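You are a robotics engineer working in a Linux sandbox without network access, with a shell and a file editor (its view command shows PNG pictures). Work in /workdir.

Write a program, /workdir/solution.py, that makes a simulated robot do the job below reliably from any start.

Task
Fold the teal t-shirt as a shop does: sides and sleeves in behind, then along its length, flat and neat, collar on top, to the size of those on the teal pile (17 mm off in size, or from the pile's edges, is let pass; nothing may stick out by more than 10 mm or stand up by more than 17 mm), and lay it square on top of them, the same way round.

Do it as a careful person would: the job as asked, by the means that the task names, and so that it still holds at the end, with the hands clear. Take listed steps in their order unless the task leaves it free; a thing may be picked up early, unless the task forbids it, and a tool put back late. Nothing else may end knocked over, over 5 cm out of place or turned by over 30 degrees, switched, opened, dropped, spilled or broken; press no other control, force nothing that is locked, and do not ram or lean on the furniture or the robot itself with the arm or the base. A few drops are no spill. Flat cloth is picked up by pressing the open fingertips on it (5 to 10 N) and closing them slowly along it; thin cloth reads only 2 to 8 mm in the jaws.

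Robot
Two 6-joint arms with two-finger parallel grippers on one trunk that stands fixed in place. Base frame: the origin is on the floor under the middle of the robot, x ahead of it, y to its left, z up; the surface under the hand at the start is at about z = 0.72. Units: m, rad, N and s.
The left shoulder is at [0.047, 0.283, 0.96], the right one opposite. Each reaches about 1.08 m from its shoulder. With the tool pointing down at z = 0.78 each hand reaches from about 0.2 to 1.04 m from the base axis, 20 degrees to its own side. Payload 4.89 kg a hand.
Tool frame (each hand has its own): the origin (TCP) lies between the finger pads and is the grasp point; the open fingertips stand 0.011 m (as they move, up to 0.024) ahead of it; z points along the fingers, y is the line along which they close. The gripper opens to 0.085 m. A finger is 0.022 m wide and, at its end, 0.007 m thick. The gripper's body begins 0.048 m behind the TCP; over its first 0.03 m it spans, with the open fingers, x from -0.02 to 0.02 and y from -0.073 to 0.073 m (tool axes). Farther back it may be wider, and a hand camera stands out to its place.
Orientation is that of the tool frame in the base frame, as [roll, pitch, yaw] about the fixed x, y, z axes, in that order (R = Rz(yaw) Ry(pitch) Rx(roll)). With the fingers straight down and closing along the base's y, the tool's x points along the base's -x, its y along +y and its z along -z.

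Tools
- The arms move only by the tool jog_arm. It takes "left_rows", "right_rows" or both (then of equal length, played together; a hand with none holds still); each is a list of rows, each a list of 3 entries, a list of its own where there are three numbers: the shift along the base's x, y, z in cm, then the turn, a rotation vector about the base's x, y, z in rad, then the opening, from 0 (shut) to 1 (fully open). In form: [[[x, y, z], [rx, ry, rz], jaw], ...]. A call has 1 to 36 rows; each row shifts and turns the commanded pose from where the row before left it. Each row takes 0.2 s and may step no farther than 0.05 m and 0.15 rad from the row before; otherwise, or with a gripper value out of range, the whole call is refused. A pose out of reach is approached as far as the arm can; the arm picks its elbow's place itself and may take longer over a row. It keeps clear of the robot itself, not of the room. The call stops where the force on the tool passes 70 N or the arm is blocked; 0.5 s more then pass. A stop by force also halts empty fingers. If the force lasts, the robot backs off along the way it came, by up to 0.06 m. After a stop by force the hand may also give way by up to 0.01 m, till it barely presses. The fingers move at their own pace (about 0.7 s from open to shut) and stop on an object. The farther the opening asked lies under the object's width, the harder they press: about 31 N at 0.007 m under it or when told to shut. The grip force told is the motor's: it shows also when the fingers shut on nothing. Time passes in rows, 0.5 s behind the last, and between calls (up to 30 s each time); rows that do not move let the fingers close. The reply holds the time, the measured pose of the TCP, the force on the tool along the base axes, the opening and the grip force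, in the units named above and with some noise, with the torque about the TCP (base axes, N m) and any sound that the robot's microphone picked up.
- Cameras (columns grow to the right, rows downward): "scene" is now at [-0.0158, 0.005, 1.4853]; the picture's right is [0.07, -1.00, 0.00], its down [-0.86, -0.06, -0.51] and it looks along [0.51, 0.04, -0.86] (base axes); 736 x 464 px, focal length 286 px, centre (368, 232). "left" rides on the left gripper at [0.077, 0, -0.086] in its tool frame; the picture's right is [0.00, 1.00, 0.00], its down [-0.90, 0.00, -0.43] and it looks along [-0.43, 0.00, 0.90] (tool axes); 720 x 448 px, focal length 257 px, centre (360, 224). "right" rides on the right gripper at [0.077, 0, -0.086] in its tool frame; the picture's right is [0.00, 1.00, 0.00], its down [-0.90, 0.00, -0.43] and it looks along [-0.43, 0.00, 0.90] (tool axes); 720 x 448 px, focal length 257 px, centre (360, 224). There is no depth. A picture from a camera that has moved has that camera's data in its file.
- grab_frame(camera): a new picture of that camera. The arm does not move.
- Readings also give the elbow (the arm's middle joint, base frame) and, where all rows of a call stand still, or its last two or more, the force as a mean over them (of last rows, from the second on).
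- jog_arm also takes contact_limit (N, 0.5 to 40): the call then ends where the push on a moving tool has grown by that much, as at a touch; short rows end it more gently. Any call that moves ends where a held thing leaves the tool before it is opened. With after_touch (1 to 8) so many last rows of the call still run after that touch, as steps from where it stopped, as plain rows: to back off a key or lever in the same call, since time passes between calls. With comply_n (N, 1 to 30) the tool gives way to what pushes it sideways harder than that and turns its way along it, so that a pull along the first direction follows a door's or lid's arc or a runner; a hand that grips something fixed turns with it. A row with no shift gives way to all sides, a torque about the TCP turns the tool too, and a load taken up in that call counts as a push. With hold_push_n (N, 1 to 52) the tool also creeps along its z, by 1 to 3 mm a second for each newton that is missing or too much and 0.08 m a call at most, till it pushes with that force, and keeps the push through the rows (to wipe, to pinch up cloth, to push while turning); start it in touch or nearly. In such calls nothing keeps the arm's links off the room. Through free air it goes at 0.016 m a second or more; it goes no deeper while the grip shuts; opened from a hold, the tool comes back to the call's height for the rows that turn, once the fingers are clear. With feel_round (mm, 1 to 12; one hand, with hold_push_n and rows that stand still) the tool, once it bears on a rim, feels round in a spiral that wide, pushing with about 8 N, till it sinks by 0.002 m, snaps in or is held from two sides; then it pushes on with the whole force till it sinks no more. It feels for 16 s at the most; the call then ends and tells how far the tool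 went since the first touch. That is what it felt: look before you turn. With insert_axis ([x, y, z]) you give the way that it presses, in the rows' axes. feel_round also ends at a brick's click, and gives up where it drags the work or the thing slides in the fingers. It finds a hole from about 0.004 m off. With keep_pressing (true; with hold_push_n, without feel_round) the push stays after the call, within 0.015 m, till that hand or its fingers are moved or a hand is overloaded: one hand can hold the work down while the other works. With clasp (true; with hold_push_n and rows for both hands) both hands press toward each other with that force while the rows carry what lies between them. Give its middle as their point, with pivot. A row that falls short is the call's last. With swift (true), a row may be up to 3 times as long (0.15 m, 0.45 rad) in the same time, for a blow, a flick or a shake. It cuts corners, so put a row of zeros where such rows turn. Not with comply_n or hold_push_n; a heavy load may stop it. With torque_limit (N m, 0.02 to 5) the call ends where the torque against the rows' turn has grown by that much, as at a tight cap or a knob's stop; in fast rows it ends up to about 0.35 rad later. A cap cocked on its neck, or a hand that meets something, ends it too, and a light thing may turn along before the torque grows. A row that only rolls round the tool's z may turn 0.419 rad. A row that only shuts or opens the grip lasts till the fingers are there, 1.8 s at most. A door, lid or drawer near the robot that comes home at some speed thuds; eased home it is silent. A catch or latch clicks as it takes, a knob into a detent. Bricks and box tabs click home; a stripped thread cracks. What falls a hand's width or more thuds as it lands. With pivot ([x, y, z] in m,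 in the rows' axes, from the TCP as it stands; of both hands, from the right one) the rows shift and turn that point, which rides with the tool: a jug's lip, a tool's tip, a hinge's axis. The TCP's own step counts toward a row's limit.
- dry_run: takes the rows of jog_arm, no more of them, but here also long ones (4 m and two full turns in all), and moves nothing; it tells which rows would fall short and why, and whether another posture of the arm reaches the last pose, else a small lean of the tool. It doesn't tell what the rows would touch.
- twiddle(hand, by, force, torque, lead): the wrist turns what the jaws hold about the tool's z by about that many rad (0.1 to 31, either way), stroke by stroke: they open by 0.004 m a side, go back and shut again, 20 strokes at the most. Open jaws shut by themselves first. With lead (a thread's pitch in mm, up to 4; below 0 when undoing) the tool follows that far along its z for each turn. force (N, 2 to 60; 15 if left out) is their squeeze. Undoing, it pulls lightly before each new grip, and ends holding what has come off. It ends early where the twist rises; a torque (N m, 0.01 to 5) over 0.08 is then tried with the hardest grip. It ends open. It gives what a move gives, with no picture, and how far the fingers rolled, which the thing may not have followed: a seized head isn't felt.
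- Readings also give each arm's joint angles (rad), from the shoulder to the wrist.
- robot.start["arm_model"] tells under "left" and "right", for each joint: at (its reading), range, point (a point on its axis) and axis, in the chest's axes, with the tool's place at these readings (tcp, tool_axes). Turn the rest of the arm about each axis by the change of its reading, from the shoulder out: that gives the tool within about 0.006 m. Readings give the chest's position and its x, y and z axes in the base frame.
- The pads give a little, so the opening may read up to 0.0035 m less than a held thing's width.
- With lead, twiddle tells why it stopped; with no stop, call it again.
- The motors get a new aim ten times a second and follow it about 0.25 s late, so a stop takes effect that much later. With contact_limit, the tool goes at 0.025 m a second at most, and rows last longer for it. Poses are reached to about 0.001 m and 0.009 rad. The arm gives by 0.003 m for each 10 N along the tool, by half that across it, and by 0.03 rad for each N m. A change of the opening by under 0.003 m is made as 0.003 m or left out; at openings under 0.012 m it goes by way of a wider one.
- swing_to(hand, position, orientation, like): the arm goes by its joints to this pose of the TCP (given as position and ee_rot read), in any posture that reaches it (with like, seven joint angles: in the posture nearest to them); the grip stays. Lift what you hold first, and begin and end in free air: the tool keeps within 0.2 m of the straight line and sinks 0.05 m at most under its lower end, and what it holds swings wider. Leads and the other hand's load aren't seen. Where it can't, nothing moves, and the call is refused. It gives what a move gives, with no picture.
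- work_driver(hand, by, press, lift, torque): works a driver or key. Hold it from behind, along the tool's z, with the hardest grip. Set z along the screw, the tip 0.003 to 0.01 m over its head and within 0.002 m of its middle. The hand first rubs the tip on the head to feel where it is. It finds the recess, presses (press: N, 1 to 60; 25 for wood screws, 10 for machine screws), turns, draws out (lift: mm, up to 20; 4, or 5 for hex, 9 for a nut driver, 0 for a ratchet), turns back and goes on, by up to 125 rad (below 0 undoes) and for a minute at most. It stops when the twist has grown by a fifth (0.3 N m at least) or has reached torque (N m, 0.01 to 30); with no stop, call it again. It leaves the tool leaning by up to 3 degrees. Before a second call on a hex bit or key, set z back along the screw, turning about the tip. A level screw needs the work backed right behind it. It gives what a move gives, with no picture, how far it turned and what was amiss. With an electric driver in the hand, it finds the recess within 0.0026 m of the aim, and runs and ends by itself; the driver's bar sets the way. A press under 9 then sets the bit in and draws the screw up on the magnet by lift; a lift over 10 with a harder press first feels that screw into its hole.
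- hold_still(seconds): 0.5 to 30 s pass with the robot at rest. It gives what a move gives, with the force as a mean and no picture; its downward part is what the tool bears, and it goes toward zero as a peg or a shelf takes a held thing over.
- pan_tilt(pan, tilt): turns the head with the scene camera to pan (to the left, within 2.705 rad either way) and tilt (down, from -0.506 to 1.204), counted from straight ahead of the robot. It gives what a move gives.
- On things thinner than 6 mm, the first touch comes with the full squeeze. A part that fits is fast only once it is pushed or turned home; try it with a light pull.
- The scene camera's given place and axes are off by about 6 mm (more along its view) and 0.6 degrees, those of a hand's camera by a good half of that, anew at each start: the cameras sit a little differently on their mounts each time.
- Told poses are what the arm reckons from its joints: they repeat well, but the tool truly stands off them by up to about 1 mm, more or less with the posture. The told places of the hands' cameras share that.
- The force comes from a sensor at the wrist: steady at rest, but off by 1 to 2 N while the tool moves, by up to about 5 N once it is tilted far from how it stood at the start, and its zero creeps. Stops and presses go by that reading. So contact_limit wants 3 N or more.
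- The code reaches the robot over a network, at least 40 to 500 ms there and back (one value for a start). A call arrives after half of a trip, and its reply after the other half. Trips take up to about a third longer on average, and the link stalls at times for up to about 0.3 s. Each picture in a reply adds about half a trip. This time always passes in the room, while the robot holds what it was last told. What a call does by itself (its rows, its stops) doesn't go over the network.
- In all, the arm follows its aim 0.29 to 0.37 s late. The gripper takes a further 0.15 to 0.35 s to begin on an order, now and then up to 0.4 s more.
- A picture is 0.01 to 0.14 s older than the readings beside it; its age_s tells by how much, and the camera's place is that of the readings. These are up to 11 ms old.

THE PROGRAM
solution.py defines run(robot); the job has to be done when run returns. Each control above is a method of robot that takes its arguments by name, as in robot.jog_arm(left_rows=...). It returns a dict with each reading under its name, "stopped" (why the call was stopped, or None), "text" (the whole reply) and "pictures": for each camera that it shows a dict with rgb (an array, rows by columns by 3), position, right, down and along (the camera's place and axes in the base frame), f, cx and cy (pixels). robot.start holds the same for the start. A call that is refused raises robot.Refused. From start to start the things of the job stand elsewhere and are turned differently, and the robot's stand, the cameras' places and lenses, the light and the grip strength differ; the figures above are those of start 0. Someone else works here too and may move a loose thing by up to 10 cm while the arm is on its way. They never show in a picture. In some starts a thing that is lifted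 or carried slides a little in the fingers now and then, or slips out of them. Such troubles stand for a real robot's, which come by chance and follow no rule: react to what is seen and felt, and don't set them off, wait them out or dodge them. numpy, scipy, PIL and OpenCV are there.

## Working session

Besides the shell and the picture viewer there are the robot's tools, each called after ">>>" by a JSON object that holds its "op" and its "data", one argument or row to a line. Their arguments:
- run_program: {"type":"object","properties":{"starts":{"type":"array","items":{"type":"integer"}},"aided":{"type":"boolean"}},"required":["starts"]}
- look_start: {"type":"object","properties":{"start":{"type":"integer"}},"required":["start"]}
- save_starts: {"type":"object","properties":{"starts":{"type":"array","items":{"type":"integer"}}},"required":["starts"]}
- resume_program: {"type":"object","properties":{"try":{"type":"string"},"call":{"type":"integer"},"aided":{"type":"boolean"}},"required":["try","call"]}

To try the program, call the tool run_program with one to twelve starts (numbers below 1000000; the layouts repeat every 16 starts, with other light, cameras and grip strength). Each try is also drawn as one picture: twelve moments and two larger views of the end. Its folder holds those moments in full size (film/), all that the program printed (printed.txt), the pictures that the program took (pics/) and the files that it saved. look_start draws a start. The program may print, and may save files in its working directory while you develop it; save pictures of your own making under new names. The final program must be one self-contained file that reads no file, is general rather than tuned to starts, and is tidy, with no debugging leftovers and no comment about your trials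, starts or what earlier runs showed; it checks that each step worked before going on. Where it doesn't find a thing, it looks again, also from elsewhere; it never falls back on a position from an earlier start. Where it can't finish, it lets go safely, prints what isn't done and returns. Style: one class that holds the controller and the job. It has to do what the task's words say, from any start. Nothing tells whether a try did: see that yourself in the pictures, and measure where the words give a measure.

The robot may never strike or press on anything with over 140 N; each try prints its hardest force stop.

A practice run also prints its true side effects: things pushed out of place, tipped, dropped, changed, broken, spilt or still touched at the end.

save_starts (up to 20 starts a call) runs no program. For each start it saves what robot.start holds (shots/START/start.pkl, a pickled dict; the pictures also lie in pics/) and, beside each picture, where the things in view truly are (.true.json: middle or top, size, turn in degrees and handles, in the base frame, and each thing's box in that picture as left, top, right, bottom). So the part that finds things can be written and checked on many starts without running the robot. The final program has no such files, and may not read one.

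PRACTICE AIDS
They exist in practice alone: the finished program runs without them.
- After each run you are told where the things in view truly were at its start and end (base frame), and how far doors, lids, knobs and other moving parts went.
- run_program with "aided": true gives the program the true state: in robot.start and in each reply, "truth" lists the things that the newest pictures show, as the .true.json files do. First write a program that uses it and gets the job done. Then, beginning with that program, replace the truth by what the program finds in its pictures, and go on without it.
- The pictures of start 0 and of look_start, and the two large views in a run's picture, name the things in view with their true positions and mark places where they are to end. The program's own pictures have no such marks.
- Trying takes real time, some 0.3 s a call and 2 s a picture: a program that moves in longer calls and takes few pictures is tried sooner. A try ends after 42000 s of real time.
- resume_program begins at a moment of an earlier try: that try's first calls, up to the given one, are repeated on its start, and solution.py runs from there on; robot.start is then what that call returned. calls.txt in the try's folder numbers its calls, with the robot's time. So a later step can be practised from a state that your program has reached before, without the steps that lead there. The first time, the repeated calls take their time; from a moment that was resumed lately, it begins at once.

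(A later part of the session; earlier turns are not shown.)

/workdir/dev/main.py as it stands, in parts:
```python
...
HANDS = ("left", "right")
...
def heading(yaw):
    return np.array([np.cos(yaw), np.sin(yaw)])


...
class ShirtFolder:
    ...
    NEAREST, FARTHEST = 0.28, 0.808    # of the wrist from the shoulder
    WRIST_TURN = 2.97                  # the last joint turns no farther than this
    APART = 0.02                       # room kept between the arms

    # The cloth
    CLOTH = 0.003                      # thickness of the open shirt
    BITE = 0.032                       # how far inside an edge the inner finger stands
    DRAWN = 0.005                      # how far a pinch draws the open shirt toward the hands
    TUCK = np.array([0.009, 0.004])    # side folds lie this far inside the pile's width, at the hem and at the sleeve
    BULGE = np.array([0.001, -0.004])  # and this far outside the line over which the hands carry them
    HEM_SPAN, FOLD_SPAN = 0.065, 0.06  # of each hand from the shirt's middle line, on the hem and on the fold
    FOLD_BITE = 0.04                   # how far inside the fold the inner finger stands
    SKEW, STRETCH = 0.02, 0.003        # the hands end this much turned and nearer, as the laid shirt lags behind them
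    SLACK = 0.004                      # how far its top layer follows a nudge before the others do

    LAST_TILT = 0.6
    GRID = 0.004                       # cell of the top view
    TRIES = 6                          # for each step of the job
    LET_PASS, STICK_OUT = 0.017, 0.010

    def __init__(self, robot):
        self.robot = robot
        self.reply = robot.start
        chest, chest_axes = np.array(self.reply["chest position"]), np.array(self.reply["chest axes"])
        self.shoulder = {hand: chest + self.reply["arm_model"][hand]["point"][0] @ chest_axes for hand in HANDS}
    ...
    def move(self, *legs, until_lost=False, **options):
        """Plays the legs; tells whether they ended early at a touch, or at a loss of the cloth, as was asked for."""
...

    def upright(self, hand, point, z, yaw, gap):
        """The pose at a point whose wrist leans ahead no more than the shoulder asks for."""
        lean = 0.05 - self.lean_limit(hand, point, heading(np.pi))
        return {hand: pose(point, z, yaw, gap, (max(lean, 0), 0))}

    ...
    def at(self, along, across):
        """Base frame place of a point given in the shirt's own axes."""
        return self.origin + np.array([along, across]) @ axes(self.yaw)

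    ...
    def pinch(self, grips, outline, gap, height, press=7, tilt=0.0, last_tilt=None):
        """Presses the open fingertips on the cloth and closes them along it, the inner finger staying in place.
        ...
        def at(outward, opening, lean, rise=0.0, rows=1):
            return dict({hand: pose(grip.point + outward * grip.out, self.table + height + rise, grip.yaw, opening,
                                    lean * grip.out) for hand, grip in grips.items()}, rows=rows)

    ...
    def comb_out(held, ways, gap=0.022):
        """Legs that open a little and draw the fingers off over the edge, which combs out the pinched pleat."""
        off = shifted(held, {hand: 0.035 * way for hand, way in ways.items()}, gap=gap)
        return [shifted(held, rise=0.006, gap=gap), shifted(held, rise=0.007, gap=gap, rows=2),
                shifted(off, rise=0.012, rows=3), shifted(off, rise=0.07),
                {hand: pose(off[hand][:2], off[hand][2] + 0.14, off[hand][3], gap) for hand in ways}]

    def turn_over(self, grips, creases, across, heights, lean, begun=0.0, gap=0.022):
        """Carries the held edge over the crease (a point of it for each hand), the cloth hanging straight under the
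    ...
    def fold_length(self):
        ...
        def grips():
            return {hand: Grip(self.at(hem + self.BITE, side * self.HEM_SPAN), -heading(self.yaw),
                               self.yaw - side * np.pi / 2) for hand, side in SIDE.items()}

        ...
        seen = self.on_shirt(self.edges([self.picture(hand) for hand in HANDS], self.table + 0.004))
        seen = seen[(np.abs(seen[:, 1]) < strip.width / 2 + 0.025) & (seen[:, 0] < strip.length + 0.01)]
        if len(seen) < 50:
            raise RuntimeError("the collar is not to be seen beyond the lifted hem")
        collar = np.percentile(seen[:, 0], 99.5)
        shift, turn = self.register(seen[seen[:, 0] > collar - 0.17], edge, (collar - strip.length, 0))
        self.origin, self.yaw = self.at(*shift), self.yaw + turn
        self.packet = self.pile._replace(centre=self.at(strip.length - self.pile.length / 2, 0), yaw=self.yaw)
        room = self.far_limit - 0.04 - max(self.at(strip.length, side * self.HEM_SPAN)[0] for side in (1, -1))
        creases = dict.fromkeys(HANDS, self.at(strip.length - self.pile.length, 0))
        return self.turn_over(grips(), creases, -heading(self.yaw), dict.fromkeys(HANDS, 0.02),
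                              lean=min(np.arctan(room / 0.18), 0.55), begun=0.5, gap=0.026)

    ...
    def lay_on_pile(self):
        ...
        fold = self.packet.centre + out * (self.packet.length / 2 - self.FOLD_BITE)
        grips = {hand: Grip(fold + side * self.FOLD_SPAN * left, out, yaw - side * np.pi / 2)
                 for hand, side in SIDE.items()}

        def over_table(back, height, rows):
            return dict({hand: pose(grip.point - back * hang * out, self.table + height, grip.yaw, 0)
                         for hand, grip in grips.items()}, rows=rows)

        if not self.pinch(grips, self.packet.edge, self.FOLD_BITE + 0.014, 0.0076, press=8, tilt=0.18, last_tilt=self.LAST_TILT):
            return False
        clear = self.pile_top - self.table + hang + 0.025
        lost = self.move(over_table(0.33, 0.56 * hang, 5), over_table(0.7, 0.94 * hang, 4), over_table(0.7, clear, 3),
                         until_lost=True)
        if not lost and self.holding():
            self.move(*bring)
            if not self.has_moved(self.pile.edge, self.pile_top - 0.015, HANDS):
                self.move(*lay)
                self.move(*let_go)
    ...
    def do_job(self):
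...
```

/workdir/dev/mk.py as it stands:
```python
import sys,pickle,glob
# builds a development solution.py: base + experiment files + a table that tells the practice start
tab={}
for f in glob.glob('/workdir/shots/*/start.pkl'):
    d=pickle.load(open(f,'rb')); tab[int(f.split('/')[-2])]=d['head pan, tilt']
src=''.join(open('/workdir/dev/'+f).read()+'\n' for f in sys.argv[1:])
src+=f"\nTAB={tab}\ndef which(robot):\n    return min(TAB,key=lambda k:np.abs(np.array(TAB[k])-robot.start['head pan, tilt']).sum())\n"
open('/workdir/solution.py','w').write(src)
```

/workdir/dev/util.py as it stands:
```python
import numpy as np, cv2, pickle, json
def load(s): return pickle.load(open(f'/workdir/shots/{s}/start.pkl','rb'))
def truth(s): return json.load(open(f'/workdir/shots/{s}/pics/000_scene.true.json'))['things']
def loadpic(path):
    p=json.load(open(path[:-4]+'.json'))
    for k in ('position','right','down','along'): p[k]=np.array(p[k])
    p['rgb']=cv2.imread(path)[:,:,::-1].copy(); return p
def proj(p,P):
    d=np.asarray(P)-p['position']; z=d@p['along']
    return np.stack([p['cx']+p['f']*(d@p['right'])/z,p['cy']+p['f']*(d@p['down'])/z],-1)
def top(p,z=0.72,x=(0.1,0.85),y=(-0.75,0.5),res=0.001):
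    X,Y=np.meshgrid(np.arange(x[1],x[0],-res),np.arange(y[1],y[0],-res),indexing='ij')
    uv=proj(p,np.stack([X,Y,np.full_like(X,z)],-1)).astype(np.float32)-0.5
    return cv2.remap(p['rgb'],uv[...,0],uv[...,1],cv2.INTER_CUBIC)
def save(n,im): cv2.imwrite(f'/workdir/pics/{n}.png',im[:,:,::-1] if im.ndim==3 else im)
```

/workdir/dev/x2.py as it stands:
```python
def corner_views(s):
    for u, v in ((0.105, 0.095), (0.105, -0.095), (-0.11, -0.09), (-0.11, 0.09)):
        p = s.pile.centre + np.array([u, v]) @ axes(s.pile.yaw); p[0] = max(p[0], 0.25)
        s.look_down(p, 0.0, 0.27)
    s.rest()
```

```bash
cd /workdir; sed -n 440,650p dev/main.py
```

```text
        along, across = self.on_shirt(points[near_outline]).T
        folded = (across > 0.04) & (along > 0.03) & (along < self.cut[self.SHOULDER, 0] - 0.01)
        if np.median(np.abs(fit.fun)) > 0.002 or folded.sum() < 50:
            return None
        line = np.polyfit(along[folded], across[folded], 1)
        return np.polyval(line, [0.045, self.cut[self.CUFF_HIGH, 0]]) - (self.pile.width / 2 - self.TUCK)

    # ---- measuring folded shirts ----

    @staticmethod
    def fit_box(points, towards=None):
        """The rectangle round an edge. Its collar is the end that points towards a yaw, or else the hollow one."""
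        _, (a, b), degrees = cv2.minAreaRect(points.astype(np.float32))
        yaw, turn = np.radians(degrees) + (np.pi / 2 if b > a else 0), 0.0
        for _ in range(3):
            yaw += turn
            u, v = axes(yaw) @ points.T
            middle_u, middle_v = (u.min() + u.max()) / 2, (v.min() + v.max()) / 2
            flanks = [(np.abs(u - middle_u) < 0.36 * np.ptp(u)) & side for side in (v > middle_v, v < middle_v)]
            if min(flank.sum() for flank in flanks) < 10:
                return None
            left, right = (np.polyfit(u[flank] - middle_u, v[flank], 1) for flank in flanks)
            turn, middle_v = (left + right) / 2
        width = left[1] - right[1]
        if towards is None:
            spine = u[np.argsort(np.abs(v - middle_v))[:len(u) // 10]]
            reverse = u.max() - spine.max() < spine.min() - u.min()
        else:
            reverse = np.cos(yaw - towards) < 0
        return Box(np.array([middle_u, middle_v]) @ axes(yaw), wrap(yaw + np.pi * reverse), np.ptp(u), width, points)

    def measure_box(self, near, z, height, towards=None, view_yaw=0.0, hidden=None):
        """Measures the folded cloth nearest to a point from straight above it, its edge taken to lie at height z.
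        What lies within the outline `hidden` is left out. Gives None if no such cloth is seen."""
        for _ in range(3):
            picture = self.look_down(near, view_yaw, height)
            if hidden is not None:
                corners = [np.rint(self.project(picture, hidden, self.table + self.CLOTH)).astype(np.int32)]
                wood = (130, 100, 60)
                painted = cv2.fillPoly(picture["rgb"].copy(), corners, wood)
                picture["rgb"] = cv2.polylines(painted, corners, True, wood, 3)
            boxes = []
            for pixels in self.edge_pixels(picture):
                points = self.on_plane(picture, pixels, z)
                hull = cv2.convexHull(points.astype(np.float32))[:, 0]
                boxes.append(self.fit_box(points[np.abs(outline_distance(points, hull)) < 0.022], towards))
            boxes = [box for box in boxes if box and box.width > 0.1 and np.linalg.norm(box.centre - near) < 0.16]
            if not boxes:
                height = min(height + 0.06, 0.42)
                continue
            box = min(boxes, key=lambda box: np.linalg.norm(box.centre - near))
            if np.linalg.norm(box.centre - near) < 0.025:
                return box
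            near = box.centre
        return None

    def measure_pile(self, near, hidden=None):
        z = self.table + 0.03 if self.pile_top is None else self.pile_top - 0.015
        pile = self.measure_box(near, z, 0.36, hidden=hidden)
        if pile:
            self.pile = pile
        return pile is not None

    def find_pile(self, views):
        """Measures the largest teal patch beside the open shirt; where these views show none, it looks about."""
        for pictures in chain([views], ([picture] for picture in self.looks_about())):
            patches = []
            for picture in pictures:
                cells, teal = self.top_view(picture)
                teal[teal > 0] = outline_distance(cells[teal > 0], self.shirt_outline()) > 0.008
                labels, count = ndimage.label(cv2.morphologyEx(teal, cv2.MORPH_OPEN, np.ones((11, 11), np.uint8)))
                patches += [cells[labels == label] for label in range(1, count + 1)]
            patches = [points for points in patches if 0.012 < len(points) * self.GRID ** 2 < 0.1]
            if patches and self.measure_pile(max(patches, key=len).mean(0), self.shirt_outline()):
                return
        raise RuntimeError("no pile of teal shirts is to be seen")

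    def measure_packet(self):
        """Finds the folded shirt on the table again, and checks that it has the size of those on the pile."""
        packet = self.measure_box(self.packet.centre, self.table + 0.008, 0.3, self.packet.yaw)
        if packet is None:
            return False
        self.packet = packet
        if max(abs(packet.length - self.pile.length), abs(packet.width - self.pile.width)) > 1.5 * self.LET_PASS:
            raise RuntimeError(f"the folded shirt measures {packet.length:.3f} by {packet.width:.3f} m")
        return True

    def measure_laid(self):
        """How far the laid shirt reaches beyond the pile, as [[far, left], [near, right]], and how it is turned on it.
        It is seen from so near that it hides the shirts under it."""
        laid = self.measure_box(self.pile.centre, self.pile_top + 0.012, 0.23, self.pile.yaw)
        if laid is None:
            return None, None
        top, pile = (box.edge @ axes(self.pile.yaw).T for box in (laid, self.pile))
        return np.array([top.max(0) - pile.max(0), pile.min(0) - top.min(0)]), wrap(laid.yaw - self.pile.yaw)

    # ---- handling cloth ----

    def holding(self):
        return all(self.reply[hand + "_finger_gap"] > 0.001 for hand in HANDS)

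    def come_down(self, down, outline):
        """Brings the fingertips down on the cloth, unless a last look from above shows that it has been moved."""
        self.move(shifted(down, rise=0.17), {"rows": 2})
        if self.has_moved(outline, self.table + 0.008, [hand for hand in HANDS if hand in down]):
            self.rest()
            return False
        self.move(shifted(down, rise=0.03), shifted(down, rows=3))
        return True

    def pinch(self, grips, outline, gap, height, press=7, tilt=0.0, last_tilt=None):
        """Presses the open fingertips on the cloth and closes them along it, the inner finger staying in place.
        Unless both hands have caught it, they let go and draw back."""
        def at(outward, opening, lean, rise=0.0, rows=1):
            return dict({hand: pose(grip.point + outward * grip.out, self.table + height + rise, grip.yaw, opening,
                                    lean * grip.out) for hand, grip in grips.items()}, rows=rows)

        outs = {hand: grip.out for hand, grip in grips.items()}
        down = at(gap / 2, gap, tilt)
        if not self.come_down(down, outline):
            return False
        closing = [at(0.002, 0, tilt, rows=gap / 0.0068)]
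        if last_tilt:
            closing = [at(0.009, 0.018, tilt, rows=(gap - 0.018) / 0.0068), {"rows": 2},
                       at(0.007, 0.018, last_tilt, 0.002), at(0.005, 0, last_tilt, 0.001, rows=3), {}]
        self.move({}, *closing, {}, hold_push_n=press)
        if self.holding():
            return True
        self.move(*self.comb_out(self.poses, outs))
        self.rest()
        return False

    @staticmethod
    def comb_out(held, ways, gap=0.022):
        """Legs that open a little and draw the fingers off over the edge, which combs out the pinched pleat."""
        off = shifted(held, {hand: 0.035 * way for hand, way in ways.items()}, gap=gap)
        return [shifted(held, rise=0.006, gap=gap), shifted(held, rise=0.007, gap=gap, rows=2),
                shifted(off, rise=0.012, rows=3), shifted(off, rise=0.07),
                {hand: pose(off[hand][:2], off[hand][2] + 0.14, off[hand][3], gap) for hand in ways}]

    def turn_over(self, grips, creases, across, heights, lean, begun=0.0, gap=0.022):
        """Carries the held edge over the crease (a point of it for each hand), the cloth hanging straight under the
        hands, and lets it go at the given heights. The wrists lean, as far as the arms allow, so that the edge comes
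        down flat. If it slips from a hand before it is over the crease, it is laid back and False is given."""
        reach = {hand: (grip.point - creases[hand]) @ across for hand, grip in grips.items()}
        ways = {hand: grip.out - 2 * (grip.out @ across) * across for hand, grip in grips.items()}
        ends = {hand: grip.point - 2 * reach[hand] * across + 0.035 * ways[hand] for hand, grip in grips.items()}
        leans = {hand: min(lean, self.lean_limit(hand, ends[hand], ways[hand]) - 0.06) for hand in grips}
        count = 2 * int(np.ceil(max(reach.values()) / 0.026))

        def leg(share, spare=0.0):
            poses = {}
            for hand, grip in grips.items():
                skew = np.arcsin(grip.out[0] * across[1] - grip.out[1] * across[0])
                z = self.CLOTH + share * (heights[hand] - self.CLOTH) + 0.8 * reach[hand] * (1 - abs(2 * share - 1))
                poses[hand] = pose(grip.point - 2 * share * reach[hand] * across, self.table + z,
                                   grip.yaw + 2 * share * skew, 0, share * (leans[hand] + spare) * ways[hand])
            return poses

        shares = np.linspace(0, 1, count + 1)[max(1, int(begun * count)):]
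        for _ in range(6):
            legs = [leg(share, spare=0.06) for share in shares]
            cramped = self.falling_short(legs + self.comb_out(legs[-1], ways, gap))
            if not cramped:
                break
            leans.update({hand: leans[hand] - 0.13 for hand in cramped})
        over = True
        if self.move(*map(leg, shares), until_lost=True):
            over = begun > 0 or (self.poses["left"][:2] - creases["left"]) @ across < -0.01
            self.move(dict(leg(1 if over else 0.03), rows=count / 2))
        self.move(*self.comb_out(self.poses, ways if over else {hand: grip.out for hand, grip in grips.items()}, gap))
        self.rest()
        return over

    def push(self, down, goal, settle=2):
        """Slides the cloth under the lightly pressed fingertips, and lifts them off."""
        self.move(shifted(down, rows=settle), goal, hold_push_n=4)
        self.move(shifted(goal, rise=0.12))

    def slide_shirt(self, spots, shift):
        """Slides the open shirt over the table; spots gives each hand's place on it and yaw."""
        down = {hand: pose(point, self.table + self.CLOTH, yaw, 0.04) for hand, (point, yaw) in spots.items()}
        if self.come_down(down, self.shirt_outline()):
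            self.push(down, shifted(down, shift, rows=np.linalg.norm(shift) / 0.015))

    def has_room(self):
        """Whether the hands get at the open shirt's edges. If not, it is slid away from the robot or from the pile."""
        chest = self.cut[self.SHOULDER, 0] - 0.04
        ahead = heading(self.yaw)
        lack = (self.MOUNT_EDGE + 0.072 - min(self.at(0, across)[0] for across in (-0.07, 0.07))) / ahead[0]
        if lack > 0.005:
            spots = {hand: (self.at(chest, 0.11 * side), self.yaw) for hand, side in SIDE.items()}
            self.slide_shirt(spots, lack * ahead)
            return False
        hem, low, high = self.cut[[self.HEM, self.CUFF_LOW, self.CUFF_HIGH]] * (1, -1)
        gripped = [self.at(*point) for point in (hem + (0.03, 0), hem + (0.07, 0), (low + high) / 2, high)]
        x, y = self.at(self.BITE / 2, -self.HEM_SPAN) - self.shoulder["right"][:2]
        lack = max(0.055 - cdist(gripped, self.pile.edge).min(),
                   np.sqrt(max((self.NEAREST + 0.045) ** 2 - x ** 2, 0)) - y)
        if lack > 0.008:
            spots = {"left": (self.at(chest - 0.035, 0.19), self.yaw),
                     "right": (self.at(0.06, 0.125), self.yaw + np.pi)}
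            self.slide_shirt(spots, lack * heading(min(self.yaw, 0) + np.pi / 2))
            return False
        return True

    def fold_side(self, sleeve_hand, outline, sleeve_height, off=(0.0, 0.0)):
        """Folds in the side of that hand, which takes the cuff while the other takes the side at the hem.
        The crease is set off to the left by so much, at the hem and at the sleeve."""
        side = SIDE[sleeve_hand]
        hem_hand = "right" if sleeve_hand == "left" else "left"
```

```bash
cd /workdir/dev; cp main.py main_v8x.py; python3 - <<'E'
s=open('main.py').read()
s=s.replace("""    LAST_TILT = 0.6
""","")
s=s.replace("""    FOLD_BITE = 0.04                   # how far inside the fold the inner finger stands
""","""    FOLD_BITE = 0.04                   # how far inside the fold the inner finger stands
    FOLD_TILT = 0.6                    # the wrists lean this far over the fold before the fingers shut on it
""")
s=s.replace("TUCK = np.array([0.009, 0.004])    #","TUCK = np.array([0.013, 0.004])    #")
s=s.replace('''    def upright(self, hand, point, z, yaw, gap):''','''    def free_lean(self, points):
        """How far hands at these points may lean away from the robot and still be over the free part of the table."""
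        return np.arctan((self.far_limit - 0.04 - max(point[0] for point in points)) / 0.18)

    def upright(self, hand, point, z, yaw, gap):''')
s=s.replace('''        room = self.far_limit - 0.04 - max(self.at(strip.length, side * self.HEM_SPAN)[0] for side in (1, -1))
''','''        lean = min(self.free_lean(self.at(strip.length, side * self.HEM_SPAN) for side in (1, -1)), 0.55)
''')
s=s.replace('''        return self.turn_over(grips(), creases, -heading(self.yaw), dict.fromkeys(HANDS, 0.02),
                              lean=min(np.arctan(room / 0.18), 0.55), begun=0.5, gap=0.026)''','''        return self.turn_over(grips(), creases, -heading(self.yaw), dict.fromkeys(HANDS, 0.02), lean,
                              begun=0.5, gap=0.026)''')
s=s.replace('''        if not self.pinch(grips, self.packet.edge, self.FOLD_BITE + 0.014, 0.0076, press=8, tilt=0.18, last_tilt=self.LAST_TILT):
''','''        last_tilt = np.clip(self.free_lean(grip.point for grip in grips.values()), 0.18, self.FOLD_TILT)
        if not self.pinch(grips, self.packet.edge, self.FOLD_BITE + 0.014, 0.0076, 8, 0.18, last_tilt):
''')
s=s.replace('''        """Presses the open fingertips on the cloth and closes them along it, the inner finger staying in place.
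        Unless both hands have caught it, they let go and draw back."""''','''        """Presses the open fingertips on the cloth and closes them along it, the inner finger staying in place.
        The wrists lean out over the edge by tilt, or at the end by last_tilt, so that a thick edge is bent up less.
        Unless both hands have caught the cloth, they let go and draw back."""''')
s=s.replace('''        outs = {hand: grip.out for hand, grip in grips.items()}
        down = at(gap''','''        down = at(gap''')
s=s.replace("self.move(*self.comb_out(self.poses, outs))","self.move(*self.comb_out(self.poses, {hand: grip.out for hand, grip in grips.items()}))")
open('main.py','w').write(s)
E
diff main_v7.py main.py; awk 'length>120' main.py
cat > e13.py <<'E'
def experiment(robot, k):
    s = ShirtFolder(robot)
    P = dict()
    print('PAR', P); s.__dict__.update(P)
    s.do_job()
    corner_views(s)
E
cd ..; python3 dev/mk.py main.py trace.py x2.py e13.py; python3 -c "import solution"
```

```text
85c85
<     TUCK = np.array([0.009, 0.004])    # side folds lie this far inside the pile's width, at the hem and at the sleeve
---
>     TUCK = np.array([0.013, 0.004])    # side folds lie this far inside the pile's width, at the hem and at the sleeve
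88a89
>     FOLD_TILT = 0.6                    # the wrists lean this far over the fold before the fingers shut on it
219a221,224
>     def free_lean(self, points):
>         """How far hands at these points may lean away from the robot and still be over the free part of the table."""
>         return np.arctan((self.far_limit - 0.04 - max(point[0] for point in points)) / 0.18)
> 
543c548
<         if self.has_moved(outline, self.table + 0.008, down):
---
>         if self.has_moved(outline, self.table + 0.008, [hand for hand in HANDS if hand in down]):
549c554
<     def pinch(self, grips, outline, gap, height, press=7, tilt=0.0):
---
>     def pinch(self, grips, outline, gap, height, press=7, tilt=0.0, last_tilt=None):
551,554c556,562
<         Unless both hands have caught it, they let go and draw back."""
<         outs = {hand: grip.out for hand, grip in grips.items()}
<         down = {hand: pose(grip.point + grip.out * gap / 2, self.table + height, grip.yaw, gap, tilt * grip.out)
<                 for hand, grip in grips.items()}
---
>         The wrists lean out over the edge by tilt, or at the end by last_tilt, so that a thick edge is bent up less.
>         Unless both hands have caught the cloth, they let go and draw back."""
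>         def at(outward, opening, lean, rise=0.0, rows=1):
>             return dict({hand: pose(grip.point + outward * grip.out, self.table + height + rise, grip.yaw, opening,
>                                     lean * grip.out) for hand, grip in grips.items()}, rows=rows)
> 
>         down = at(gap / 2, gap, tilt)
557,558c565,569
<         shut = shifted(down, {hand: out * (0.002 - gap / 2) for hand, out in outs.items()}, gap=0, rows=gap / 0.0068)
<         self.move({}, shut, {}, hold_push_n=press)
---
>         closing = [at(0.002, 0, tilt, rows=gap / 0.0068)]
>         if last_tilt:
>             closing = [at(0.009, 0.018, tilt, rows=(gap - 0.018) / 0.0068), {"rows": 2},
>                        at(0.007, 0.018, last_tilt, 0.002), at(0.005, 0, last_tilt, 0.001, rows=3), {}]
>         self.move({}, *closing, {}, hold_push_n=press)
561c572
<         self.move(*self.comb_out(self.poses, outs))
---
>         self.move(*self.comb_out(self.poses, {hand: grip.out for hand, grip in grips.items()}))
784c795
<         room = self.far_limit - 0.04 - max(self.at(strip.length, side * self.HEM_SPAN)[0] for side in (1, -1))
---
>         lean = min(self.free_lean(self.at(strip.length, side * self.HEM_SPAN) for side in (1, -1)), 0.55)
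786,787c797,798
<         return self.turn_over(grips(), creases, -heading(self.yaw), dict.fromkeys(HANDS, 0.02),
<                               lean=min(np.arctan(room / 0.18), 0.55), begun=0.5, gap=0.026)
---
>         return self.turn_over(grips(), creases, -heading(self.yaw), dict.fromkeys(HANDS, 0.02), lean,
>                               begun=0.5, gap=0.026)
822c833,834
<         if not self.pinch(grips, self.packet.edge, self.FOLD_BITE + 0.014, 0.0076, press=8, tilt=0.18):
---
>         last_tilt = np.clip(self.free_lean(grip.point for grip in grips.values()), 0.18, self.FOLD_TILT)
>         if not self.pinch(grips, self.packet.edge, self.FOLD_BITE + 0.014, 0.0076, 8, 0.18, last_tilt):
```

>>> {"op": "run_program", "data": {
  "starts": [2,7,18,23,0,3,5,6,9,11,12,15],
  "aided": true
}}

```text
start 2: the program ran to its end; ended at 265 s after 124 calls; force stops 0; side effects: none; picture: runs/044_start2/film.png
truly, at the start (base frame, m): teal t-shirt middle [0.482, 0.011, 0.722], its own corners (two of the hem, then the upper outer ends) [[0.275, -0.186, 0.722], [0.23, 0.144, 0.722], [0.562, 0.276, 0.723], [0.63, -0.224, 0.723]], the middle of its top edge [0.683, 0.038, 0.722], 100% lying open; folded teal t-shirt middle [0.337, -0.272, 0.751], turned -88.0 degrees; folded teal t-shirt middle [0.336, -0.28, 0.73], turned -91.0 degrees
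truly, at the end (base frame, m): teal t-shirt middle [0.327, -0.273, 0.773], its own corners (two of the hem, then the upper outer ends) [[0.426, -0.232, 0.767], [0.434, -0.309, 0.768], [0.367, -0.221, 0.778], [0.368, -0.318, 0.773]], the middle of its top edge [0.437, -0.27, 0.763], 27% lying open; folded teal t-shirt middle [0.337, -0.272, 0.751], turned -88.0 degrees; folded teal t-shirt middle [0.336, -0.28, 0.73], turned -91.0 degrees

start 7: the program ran to its end; ended at 252 s after 109 calls; force stops 0; side effects: none; picture: runs/044_start7/film.png
truly, at the start (base frame, m): teal t-shirt middle [0.477, 0.01, 0.722], its own corners (two of the hem, then the upper outer ends) [[0.238, -0.146, 0.722], [0.254, 0.187, 0.722], [0.604, 0.256, 0.723], [0.58, -0.248, 0.723]], the middle of its top edge [0.68, 0.0, 0.722], 100% lying open; folded teal t-shirt middle [0.462, -0.446, 0.751], turned -97.0 degrees; folded teal t-shirt middle [0.46, -0.46, 0.73], turned -99.0 degrees
truly, at the end (base frame, m): teal t-shirt middle [0.453, -0.444, 0.773], its own corners (two of the hem, then the upper outer ends) [[0.56, -0.427, 0.774], [0.558, -0.491, 0.77], [0.498, -0.397, 0.781], [0.483, -0.502, 0.773]], the middle of its top edge [0.56, -0.458, 0.763], 26% lying open; folded teal t-shirt middle [0.462, -0.446, 0.751], turned -97.0 degrees; folded teal t-shirt middle [0.46, -0.46, 0.73], turned -99.0 degrees

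start 18: the program ran to its end; ended at 315 s after 147 calls; force stops 0; side effects: none; picture: runs/044_start18/film.png
truly, at the start (base frame, m): teal t-shirt middle [0.482, 0.011, 0.722], its own corners (two of the hem, then the upper outer ends) [[0.275, -0.186, 0.722], [0.23, 0.144, 0.722], [0.562, 0.276, 0.723], [0.63, -0.224, 0.723]], the middle of its top edge [0.683, 0.038, 0.722], 100% lying open; folded teal t-shirt middle [0.337, -0.272, 0.751], turned -88.0 degrees; folded teal t-shirt middle [0.336, -0.28, 0.73], turned -91.0 degrees
truly, at the end (base frame, m): teal t-shirt middle [0.325, -0.273, 0.773], its own corners (two of the hem, then the upper outer ends) [[0.417, -0.243, 0.778], [0.427, -0.3, 0.774], [0.359, -0.219, 0.784], [0.37, -0.323, 0.774]], the middle of its top edge [0.435, -0.27, 0.763], 26% lying open; folded teal t-shirt middle [0.337, -0.272, 0.751], turned -88.0 degrees; folded teal t-shirt middle [0.336, -0.28, 0.73], turned -91.0 degrees

start 23: the program ran to its end; ended at 281 s after 109 calls; force stops 0; side effects: none; picture: runs/044_start23/film.png
truly, at the start (base frame, m): teal t-shirt middle [0.477, 0.01, 0.722], its own corners (two of the hem, then the upper outer ends) [[0.238, -0.146, 0.722], [0.254, 0.187, 0.722], [0.604, 0.256, 0.723], [0.58, -0.248, 0.723]], the middle of its top edge [0.68, 0.0, 0.722], 100% lying open; folded teal t-shirt middle [0.462, -0.446, 0.751], turned -97.0 degrees; folded teal t-shirt middle [0.46, -0.46, 0.73], turned -99.0 degrees
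truly, at the end (base frame, m): teal t-shirt middle [0.448, -0.445, 0.773], its own corners (two of the hem, then the upper outer ends) [[0.534, -0.434, 0.783], [0.544, -0.492, 0.77], [0.496, -0.397, 0.775], [0.469, -0.511, 0.774]], the middle of its top edge [0.56, -0.462, 0.763], 26% lying open; folded teal t-shirt middle [0.462, -0.446, 0.751], turned -97.0 degrees; folded teal t-shirt middle [0.46, -0.46, 0.73], turned -99.0 degrees

start 0: the program ran to its end; ended at 219 s after 107 calls; force stops 0; side effects: none; picture: runs/044_start0/film.png
truly, at the start (base frame, m): teal t-shirt middle [0.498, -0.064, 0.722], its own corners (two of the hem, then the upper outer ends) [[0.261, -0.223, 0.722], [0.273, 0.11, 0.722], [0.622, 0.184, 0.723], [0.604, -0.32, 0.723]], the middle of its top edge [0.701, -0.071, 0.722], 100% lying open; folded teal t-shirt middle [0.375, -0.444, 0.751], turned -118.0 degrees; folded teal t-shirt middle [0.368, -0.446, 0.73], turned -121.0 degrees
truly, at the end (base frame, m): teal t-shirt middle [0.371, -0.441, 0.773], its own corners (two of the hem, then the upper outer ends) [[0.466, -0.463, 0.767], [0.442, -0.515, 0.767], [0.435, -0.414, 0.776], [0.4, -0.503, 0.774]], the middle of its top edge [0.472, -0.497, 0.763], 28% lying open; folded teal t-shirt middle [0.375, -0.444, 0.751], turned -118.0 degrees; folded teal t-shirt middle [0.368, -0.446, 0.73], turned -121.0 degrees

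start 3: the program ran to its end; ended at 212 s after 104 calls; force stops 0; side effects: none; picture: runs/044_start3/film.png
truly, at the start (base frame, m): teal t-shirt middle [0.504, 0.003, 0.722], its own corners (two of the hem, then the upper outer ends) [[0.255, -0.136, 0.722], [0.293, 0.195, 0.722], [0.647, 0.241, 0.723], [0.589, -0.261, 0.723]], the middle of its top edge [0.706, -0.02, 0.722], 100% lying open; folded teal t-shirt middle [0.527, -0.438, 0.751], turned -114.0 degrees; folded teal t-shirt middle [0.521, -0.44, 0.73], turned -117.0 degrees
truly, at the end (base frame, m): teal t-shirt middle [0.519, -0.434, 0.772], its own corners (two of the hem, then the upper outer ends) [[0.617, -0.455, 0.771], [0.598, -0.52, 0.767], [0.582, -0.405, 0.775], [0.532, -0.495, 0.773]], the middle of its top edge [0.622, -0.477, 0.766], 27% lying open; folded teal t-shirt middle [0.527, -0.438, 0.751], turned -114.0 degrees; folded teal t-shirt middle [0.521, -0.44, 0.73], turned -117.0 degrees

start 5: the program ran to its end; ended at 271 s after 124 calls; force stops 0; side effects: none; picture: runs/044_start5/film.png
truly, at the start (base frame, m): teal t-shirt middle [0.422, 0.018, 0.722], its own corners (two of the hem, then the upper outer ends) [[0.193, -0.151, 0.722], [0.189, 0.182, 0.722], [0.534, 0.272, 0.723], [0.54, -0.233, 0.723]], the middle of its top edge [0.625, 0.02, 0.722], 100% lying open; folded teal t-shirt middle [0.5, -0.449, 0.751], turned -85.0 degrees; folded teal t-shirt middle [0.502, -0.455, 0.73], turned -88.0 degrees
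truly, at the end (base frame, m): teal t-shirt middle [0.491, -0.449, 0.774], its own corners (two of the hem, then the upper outer ends) [[0.59, -0.423, 0.769], [0.594, -0.463, 0.769], [0.523, -0.39, 0.778], [0.539, -0.502, 0.772]], the middle of its top edge [0.6, -0.432, 0.766], 26% lying open; folded teal t-shirt middle [0.5, -0.449, 0.751], turned -85.0 degrees; folded teal t-shirt middle [0.502, -0.455, 0.73], turned -88.0 degrees

start 6: the program ran to its end; ended at 264 s after 122 calls; force stops 0; side effects: none; picture: runs/044_start6/film.png
truly, at the start (base frame, m): teal t-shirt middle [0.472, 0.02, 0.722], its own corners (two of the hem, then the upper outer ends) [[0.217, -0.107, 0.722], [0.27, 0.222, 0.722], [0.626, 0.25, 0.723], [0.545, -0.248, 0.723]], the middle of its top edge [0.672, -0.013, 0.722], 100% lying open; folded teal t-shirt middle [0.394, -0.455, 0.751], turned -86.0 degrees; folded teal t-shirt middle [0.396, -0.461, 0.73], turned -88.0 degrees
truly, at the end (base frame, m): teal t-shirt middle [0.386, -0.456, 0.774], its own corners (two of the hem, then the upper outer ends) [[0.476, -0.433, 0.781], [0.493, -0.49, 0.769], [0.424, -0.396, 0.782], [0.43, -0.506, 0.774]], the middle of its top edge [0.496, -0.445, 0.765], 26% lying open; folded teal t-shirt middle [0.394, -0.455, 0.751], turned -86.0 degrees; folded teal t-shirt middle [0.396, -0.461, 0.73], turned -88.0 degrees

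start 9: the program ran to its end; ended at 272 s after 141 calls; force stops 0; side effects: none; picture: runs/044_start9/film.png
truly, at the start (base frame, m): teal t-shirt middle [0.434, -0.13, 0.722], its own corners (two of the hem, then the upper outer ends) [[0.24, -0.339, 0.722], [0.174, -0.012, 0.722], [0.497, 0.14, 0.723], [0.596, -0.354, 0.723]], the middle of its top edge [0.633, -0.09, 0.722], 100% lying open; folded teal t-shirt middle [0.36, -0.528, 0.751], turned -62.0 degrees; folded teal t-shirt middle [0.363, -0.539, 0.73], turned -65.0 degrees
truly, at the end (base frame, m): teal t-shirt middle [0.347, -0.533, 0.774], its own corners (two of the hem, then the upper outer ends) [[0.412, -0.456, 0.771], [0.448, -0.513, 0.769], [0.353, -0.468, 0.778], [0.403, -0.561, 0.771]], the middle of its top edge [0.448, -0.479, 0.763], 27% lying open; folded teal t-shirt middle [0.36, -0.528, 0.751], turned -62.0 degrees; folded teal t-shirt middle [0.363, -0.539, 0.73], turned -65.0 degrees

start 11: the program ran to its end; ended at 228 s after 104 calls; force stops 0; side effects: none; picture: runs/044_start11/film.png
truly, at the start (base frame, m): teal t-shirt middle [0.514, 0.096, 0.722], its own corners (two of the hem, then the upper outer ends) [[0.287, -0.077, 0.722], [0.278, 0.256, 0.722], [0.622, 0.351, 0.723], [0.636, -0.153, 0.723]], the middle of its top edge [0.717, 0.102, 0.722], 100% lying open; folded teal t-shirt middle [0.469, -0.328, 0.751], turned -92.0 degrees; folded teal t-shirt middle [0.467, -0.338, 0.73], turned -94.0 degrees
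truly, at the end (base frame, m): teal t-shirt middle [0.455, -0.329, 0.774], its own corners (two of the hem, then the upper outer ends) [[0.545, -0.281, 0.766], [0.553, -0.366, 0.771], [0.502, -0.294, 0.776], [0.504, -0.376, 0.778]], the middle of its top edge [0.57, -0.343, 0.763], 28% lying open; folded teal t-shirt middle [0.469, -0.328, 0.751], turned -92.0 degrees; folded teal t-shirt middle [0.467, -0.338, 0.73], turned -94.0 degrees

start 12: the program ran to its end; ended at 233 s after 99 calls; force stops 0; side effects: none; picture: runs/044_start12/film.png
truly, at the start (base frame, m): teal t-shirt middle [0.484, -0.049, 0.722], its own corners (two of the hem, then the upper outer ends) [[0.231, -0.181, 0.722], [0.279, 0.149, 0.722], [0.634, 0.184, 0.723], [0.562, -0.315, 0.723]], the middle of its top edge [0.685, -0.078, 0.722], 100% lying open; folded teal t-shirt middle [0.459, -0.457, 0.751], turned -119.0 degrees; folded teal t-shirt middle [0.452, -0.459, 0.73], turned -122.0 degrees
truly, at the end (base frame, m): teal t-shirt middle [0.445, -0.448, 0.774], its own corners (two of the hem, then the upper outer ends) [[0.537, -0.48, 0.778], [0.515, -0.515, 0.78], [0.508, -0.419, 0.775], [0.457, -0.51, 0.773]], the middle of its top edge [0.543, -0.503, 0.767], 27% lying open; folded teal t-shirt middle [0.459, -0.457, 0.751], turned -119.0 degrees; folded teal t-shirt middle [0.452, -0.459, 0.73], turned -122.0 degrees

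start 15: the program ran to its end; ended at 287 s after 127 calls; force stops 0; side effects: none; picture: runs/044_start15/film.png
truly, at the start (base frame, m): teal t-shirt middle [0.446, -0.1, 0.722], its own corners (two of the hem, then the upper outer ends) [[0.171, -0.177, 0.722], [0.286, 0.136, 0.722], [0.64, 0.097, 0.723], [0.466, -0.376, 0.723]], the middle of its top edge [0.636, -0.17, 0.722], 100% lying open; folded teal t-shirt middle [0.466, -0.547, 0.751], turned -113.0 degrees; folded teal t-shirt middle [0.46, -0.549, 0.73], turned -116.0 degrees
truly, at the end (base frame, m): teal t-shirt middle [0.454, -0.543, 0.774], its own corners (two of the hem, then the upper outer ends) [[0.546, -0.571, 0.772], [0.538, -0.608, 0.766], [0.507, -0.505, 0.786], [0.473, -0.608, 0.771]], the middle of its top edge [0.559, -0.584, 0.765], 27% lying open; folded teal t-shirt middle [0.466, -0.547, 0.751], turned -113.0 degrees; folded teal t-shirt middle [0.46, -0.549, 0.73], turned -116.0 degrees
```

```bash
cd /workdir; cp dev/main_v7.py solution.py; cd dev; python3 tv2.py 044 4 0.0008; python3 s8.py 044; echo; python3 s8.py 040 | tail -14; grep -h "Not done" ../runs/044*/printed.txt
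```

```text
044_start0 far 120 near 118 sides far 101/99 mid 92/94 near 84/87
044_start2 far 114 near 114 sides far 95/101 mid 91/97 near 83/90
044_start3 far 118 near 114 sides far 93/102 mid 90/97 near 83/90
044_start5 far 115 near 117 sides far 96/98 mid 92/94 near 85/87
044_start6 far 116 near 116 sides far 95/99 mid 90/95 near 81/90
044_start7 far 114 near 114 sides far 93/98 mid 87/94 near 82/89
044_start9 far 113 near 115 sides far 95/98 mid 91/95 near 85/90
044_start11 far 112 near 118 sides far 100/98 mid 94/94 near 82/89
044_start12 far 109 near 120 sides far 94/99 mid 91/94 near 83/89
044_start15 far 116 near 117 sides far 94/100 mid 90/95 near 83/90
044_start18 far 111 near 118 sides far 90/102 mid 86/98 near 82/92
044_start23 far 111 near 118 sides far 90/99 mid 87/96 near 82/90
044 0      3    5   17 |    8    5    5 |   26   51   57 z793 {}
044 2      3    2    9 |   11    0    3 |   63   74   77 z796 {}
044 3      4   -1   11 |   15   12   15 |   57   53   66 z791 {}
044 5     -3   -0   11 |    6   11   11 |   18   31   42 z792 {}
044 6     -2    2   13 |    1   12   16 |   32   55   61 z792 {}
044 7     -3   -3    8 |    1   -1    2 |   34   56   67 z792 {}
044 9     11   15   18 |   16    2   -4 |   65   62   67 z793 {}
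044 11     4    7   20 |    1  -17  -17 |   41   77   86 z798 {}
044 12     5    2   18 |    7    4    3 |   40   38   41 z792 {}
044 15     2   -2   13 |   11   16   16 |   45   30   36 z793 {}
044 18    -1    7   14 |    5    6    2 |   37   48   59 z794 {}
044 23    -1    4   21 |    4    1    1 |   39   45   58 z791 {}
           2    2   13 |    7    4    3 |   40   52   60
           4    5    4 |    5    8    9 |   14   14   14

040 3     -3   -6    7 |    1    4   -3 |   38   74   92 z793 
040 4      3   10   22 |    2    5    6 |   45   65   72 z793 
040 5     -2   -0    7 |   23   11    7 |   75   71   76 z793 
040 6      2   12   20 |    9  -13  -18 |   65   86   92 z795 
040 7     -1   -1   13 |   15   10   10 |   57   68   74 z794 
040 9      9   21   32 |   -1    2    5 |   45   69   79 z798 
040 10     3    6   14 |    4   11   17 |   37   45   56 z791 
040 12     5    6   19 |    2   10   16 |   32   61   69 z793 
040 13     3    9   20 |   -3   -7   -6 |   43   84   81 z792 
040 15   -10   -9   17 |   -9    9   -2 |   64   58   68 z792 
040 23    -1    3   12 |    9    6    1 |   53   82   94 z794 
040 39     1    7   17 |   -1   -0   -5 |   35   41   49 z792 
           2    6   17 |    2    6    3 |   45   68   75
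           5    8    7 |    8    7   10 |   13   13   13
```

View /workdir/pics/t.png

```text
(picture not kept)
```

```bash
cd /workdir/dev; cp main.py main_v8.py; OMP_NUM_THREADS=1 timeout 560 python3 mock.py 2>&1 | tail -30 | cut -c1-220; cp main.py ../solution.py; cd ..; python3 -c "import solution"; awk 'length>120' solution.py; python3 -m pyflakes solution.py 2>/dev/null
```

```text
0 stage 4 moves 59 15s The shirt lies folded on the pile.
1 stage 4 moves 71 23s The shirt lies folded on the pile.
2 stage 4 moves 80 30s The shirt lies folded on the pile.
3 stage 4 moves 60 14s The shirt lies folded on the pile.
4 stage 4 moves 70 27s The shirt lies folded on the pile.
5 stage 4 moves 70 24s The shirt lies folded on the pile.
6 stage 4 moves 71 23s The shirt lies folded on the pile.
7 stage 4 moves 59 18s The shirt lies folded on the pile.
8 stage 4 moves 70 24s The shirt lies folded on the pile.
9 stage 4 moves 81 30s The shirt lies folded on the pile.
10 stage 4 moves 69 28s The shirt lies folded on the pile.
11 stage 4 moves 59 17s The shirt lies folded on the pile.
12 stage 4 moves 59 17s The shirt lies folded on the pile.
13 stage 4 moves 71 22s The shirt lies folded on the pile.
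14 stage 4 moves 60 15s The shirt lies folded on the pile.
15 stage 4 moves 71 24s The shirt lies folded on the pile.
5 stage 4 moves 103 34s fault miss 0 fault miss 1 fault miss 2 fault miss 3
The shirt lies folded on the pile.
5 stage 4 moves 92 34s fault moved 0 fault moved 1 fault moved 2 fault moved 3
The shirt lies folded on the pile.
5 stage 4 moves 104 40s fault slip 0 fault slip 1 fault slip 2 fault slip 3
The shirt lies folded on the pile.
5 stage 4 moves 82 28s fault pile 3
The shirt lies folded on the pile.
5 stage 0 moves 12 6s Not done: folding the left side in, folding the right side in, folding the shirt along its length, turning it round, laying it on the pile, setting it square with the pile's edges. Reason: no pile o
5 stage 0 moves 5 5s Not done: folding the left side in, folding the right side in, folding the shirt along its length, turning it round, laying it on the pile, setting it square with the pile's edges. Reason: no teal sh
5 stage 3 moves 103 27s fault miss 3 fault miss 3 fault miss 3 fault miss 3 fault miss 3 fault miss 3
Not done: laying it on the pile, setting it square with the pile's edges. Reason: it did not work in 6 tries.
```

```bash
cd /workdir; cmp dev/main_v8.py solution.py && echo same
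```

```text
same
```

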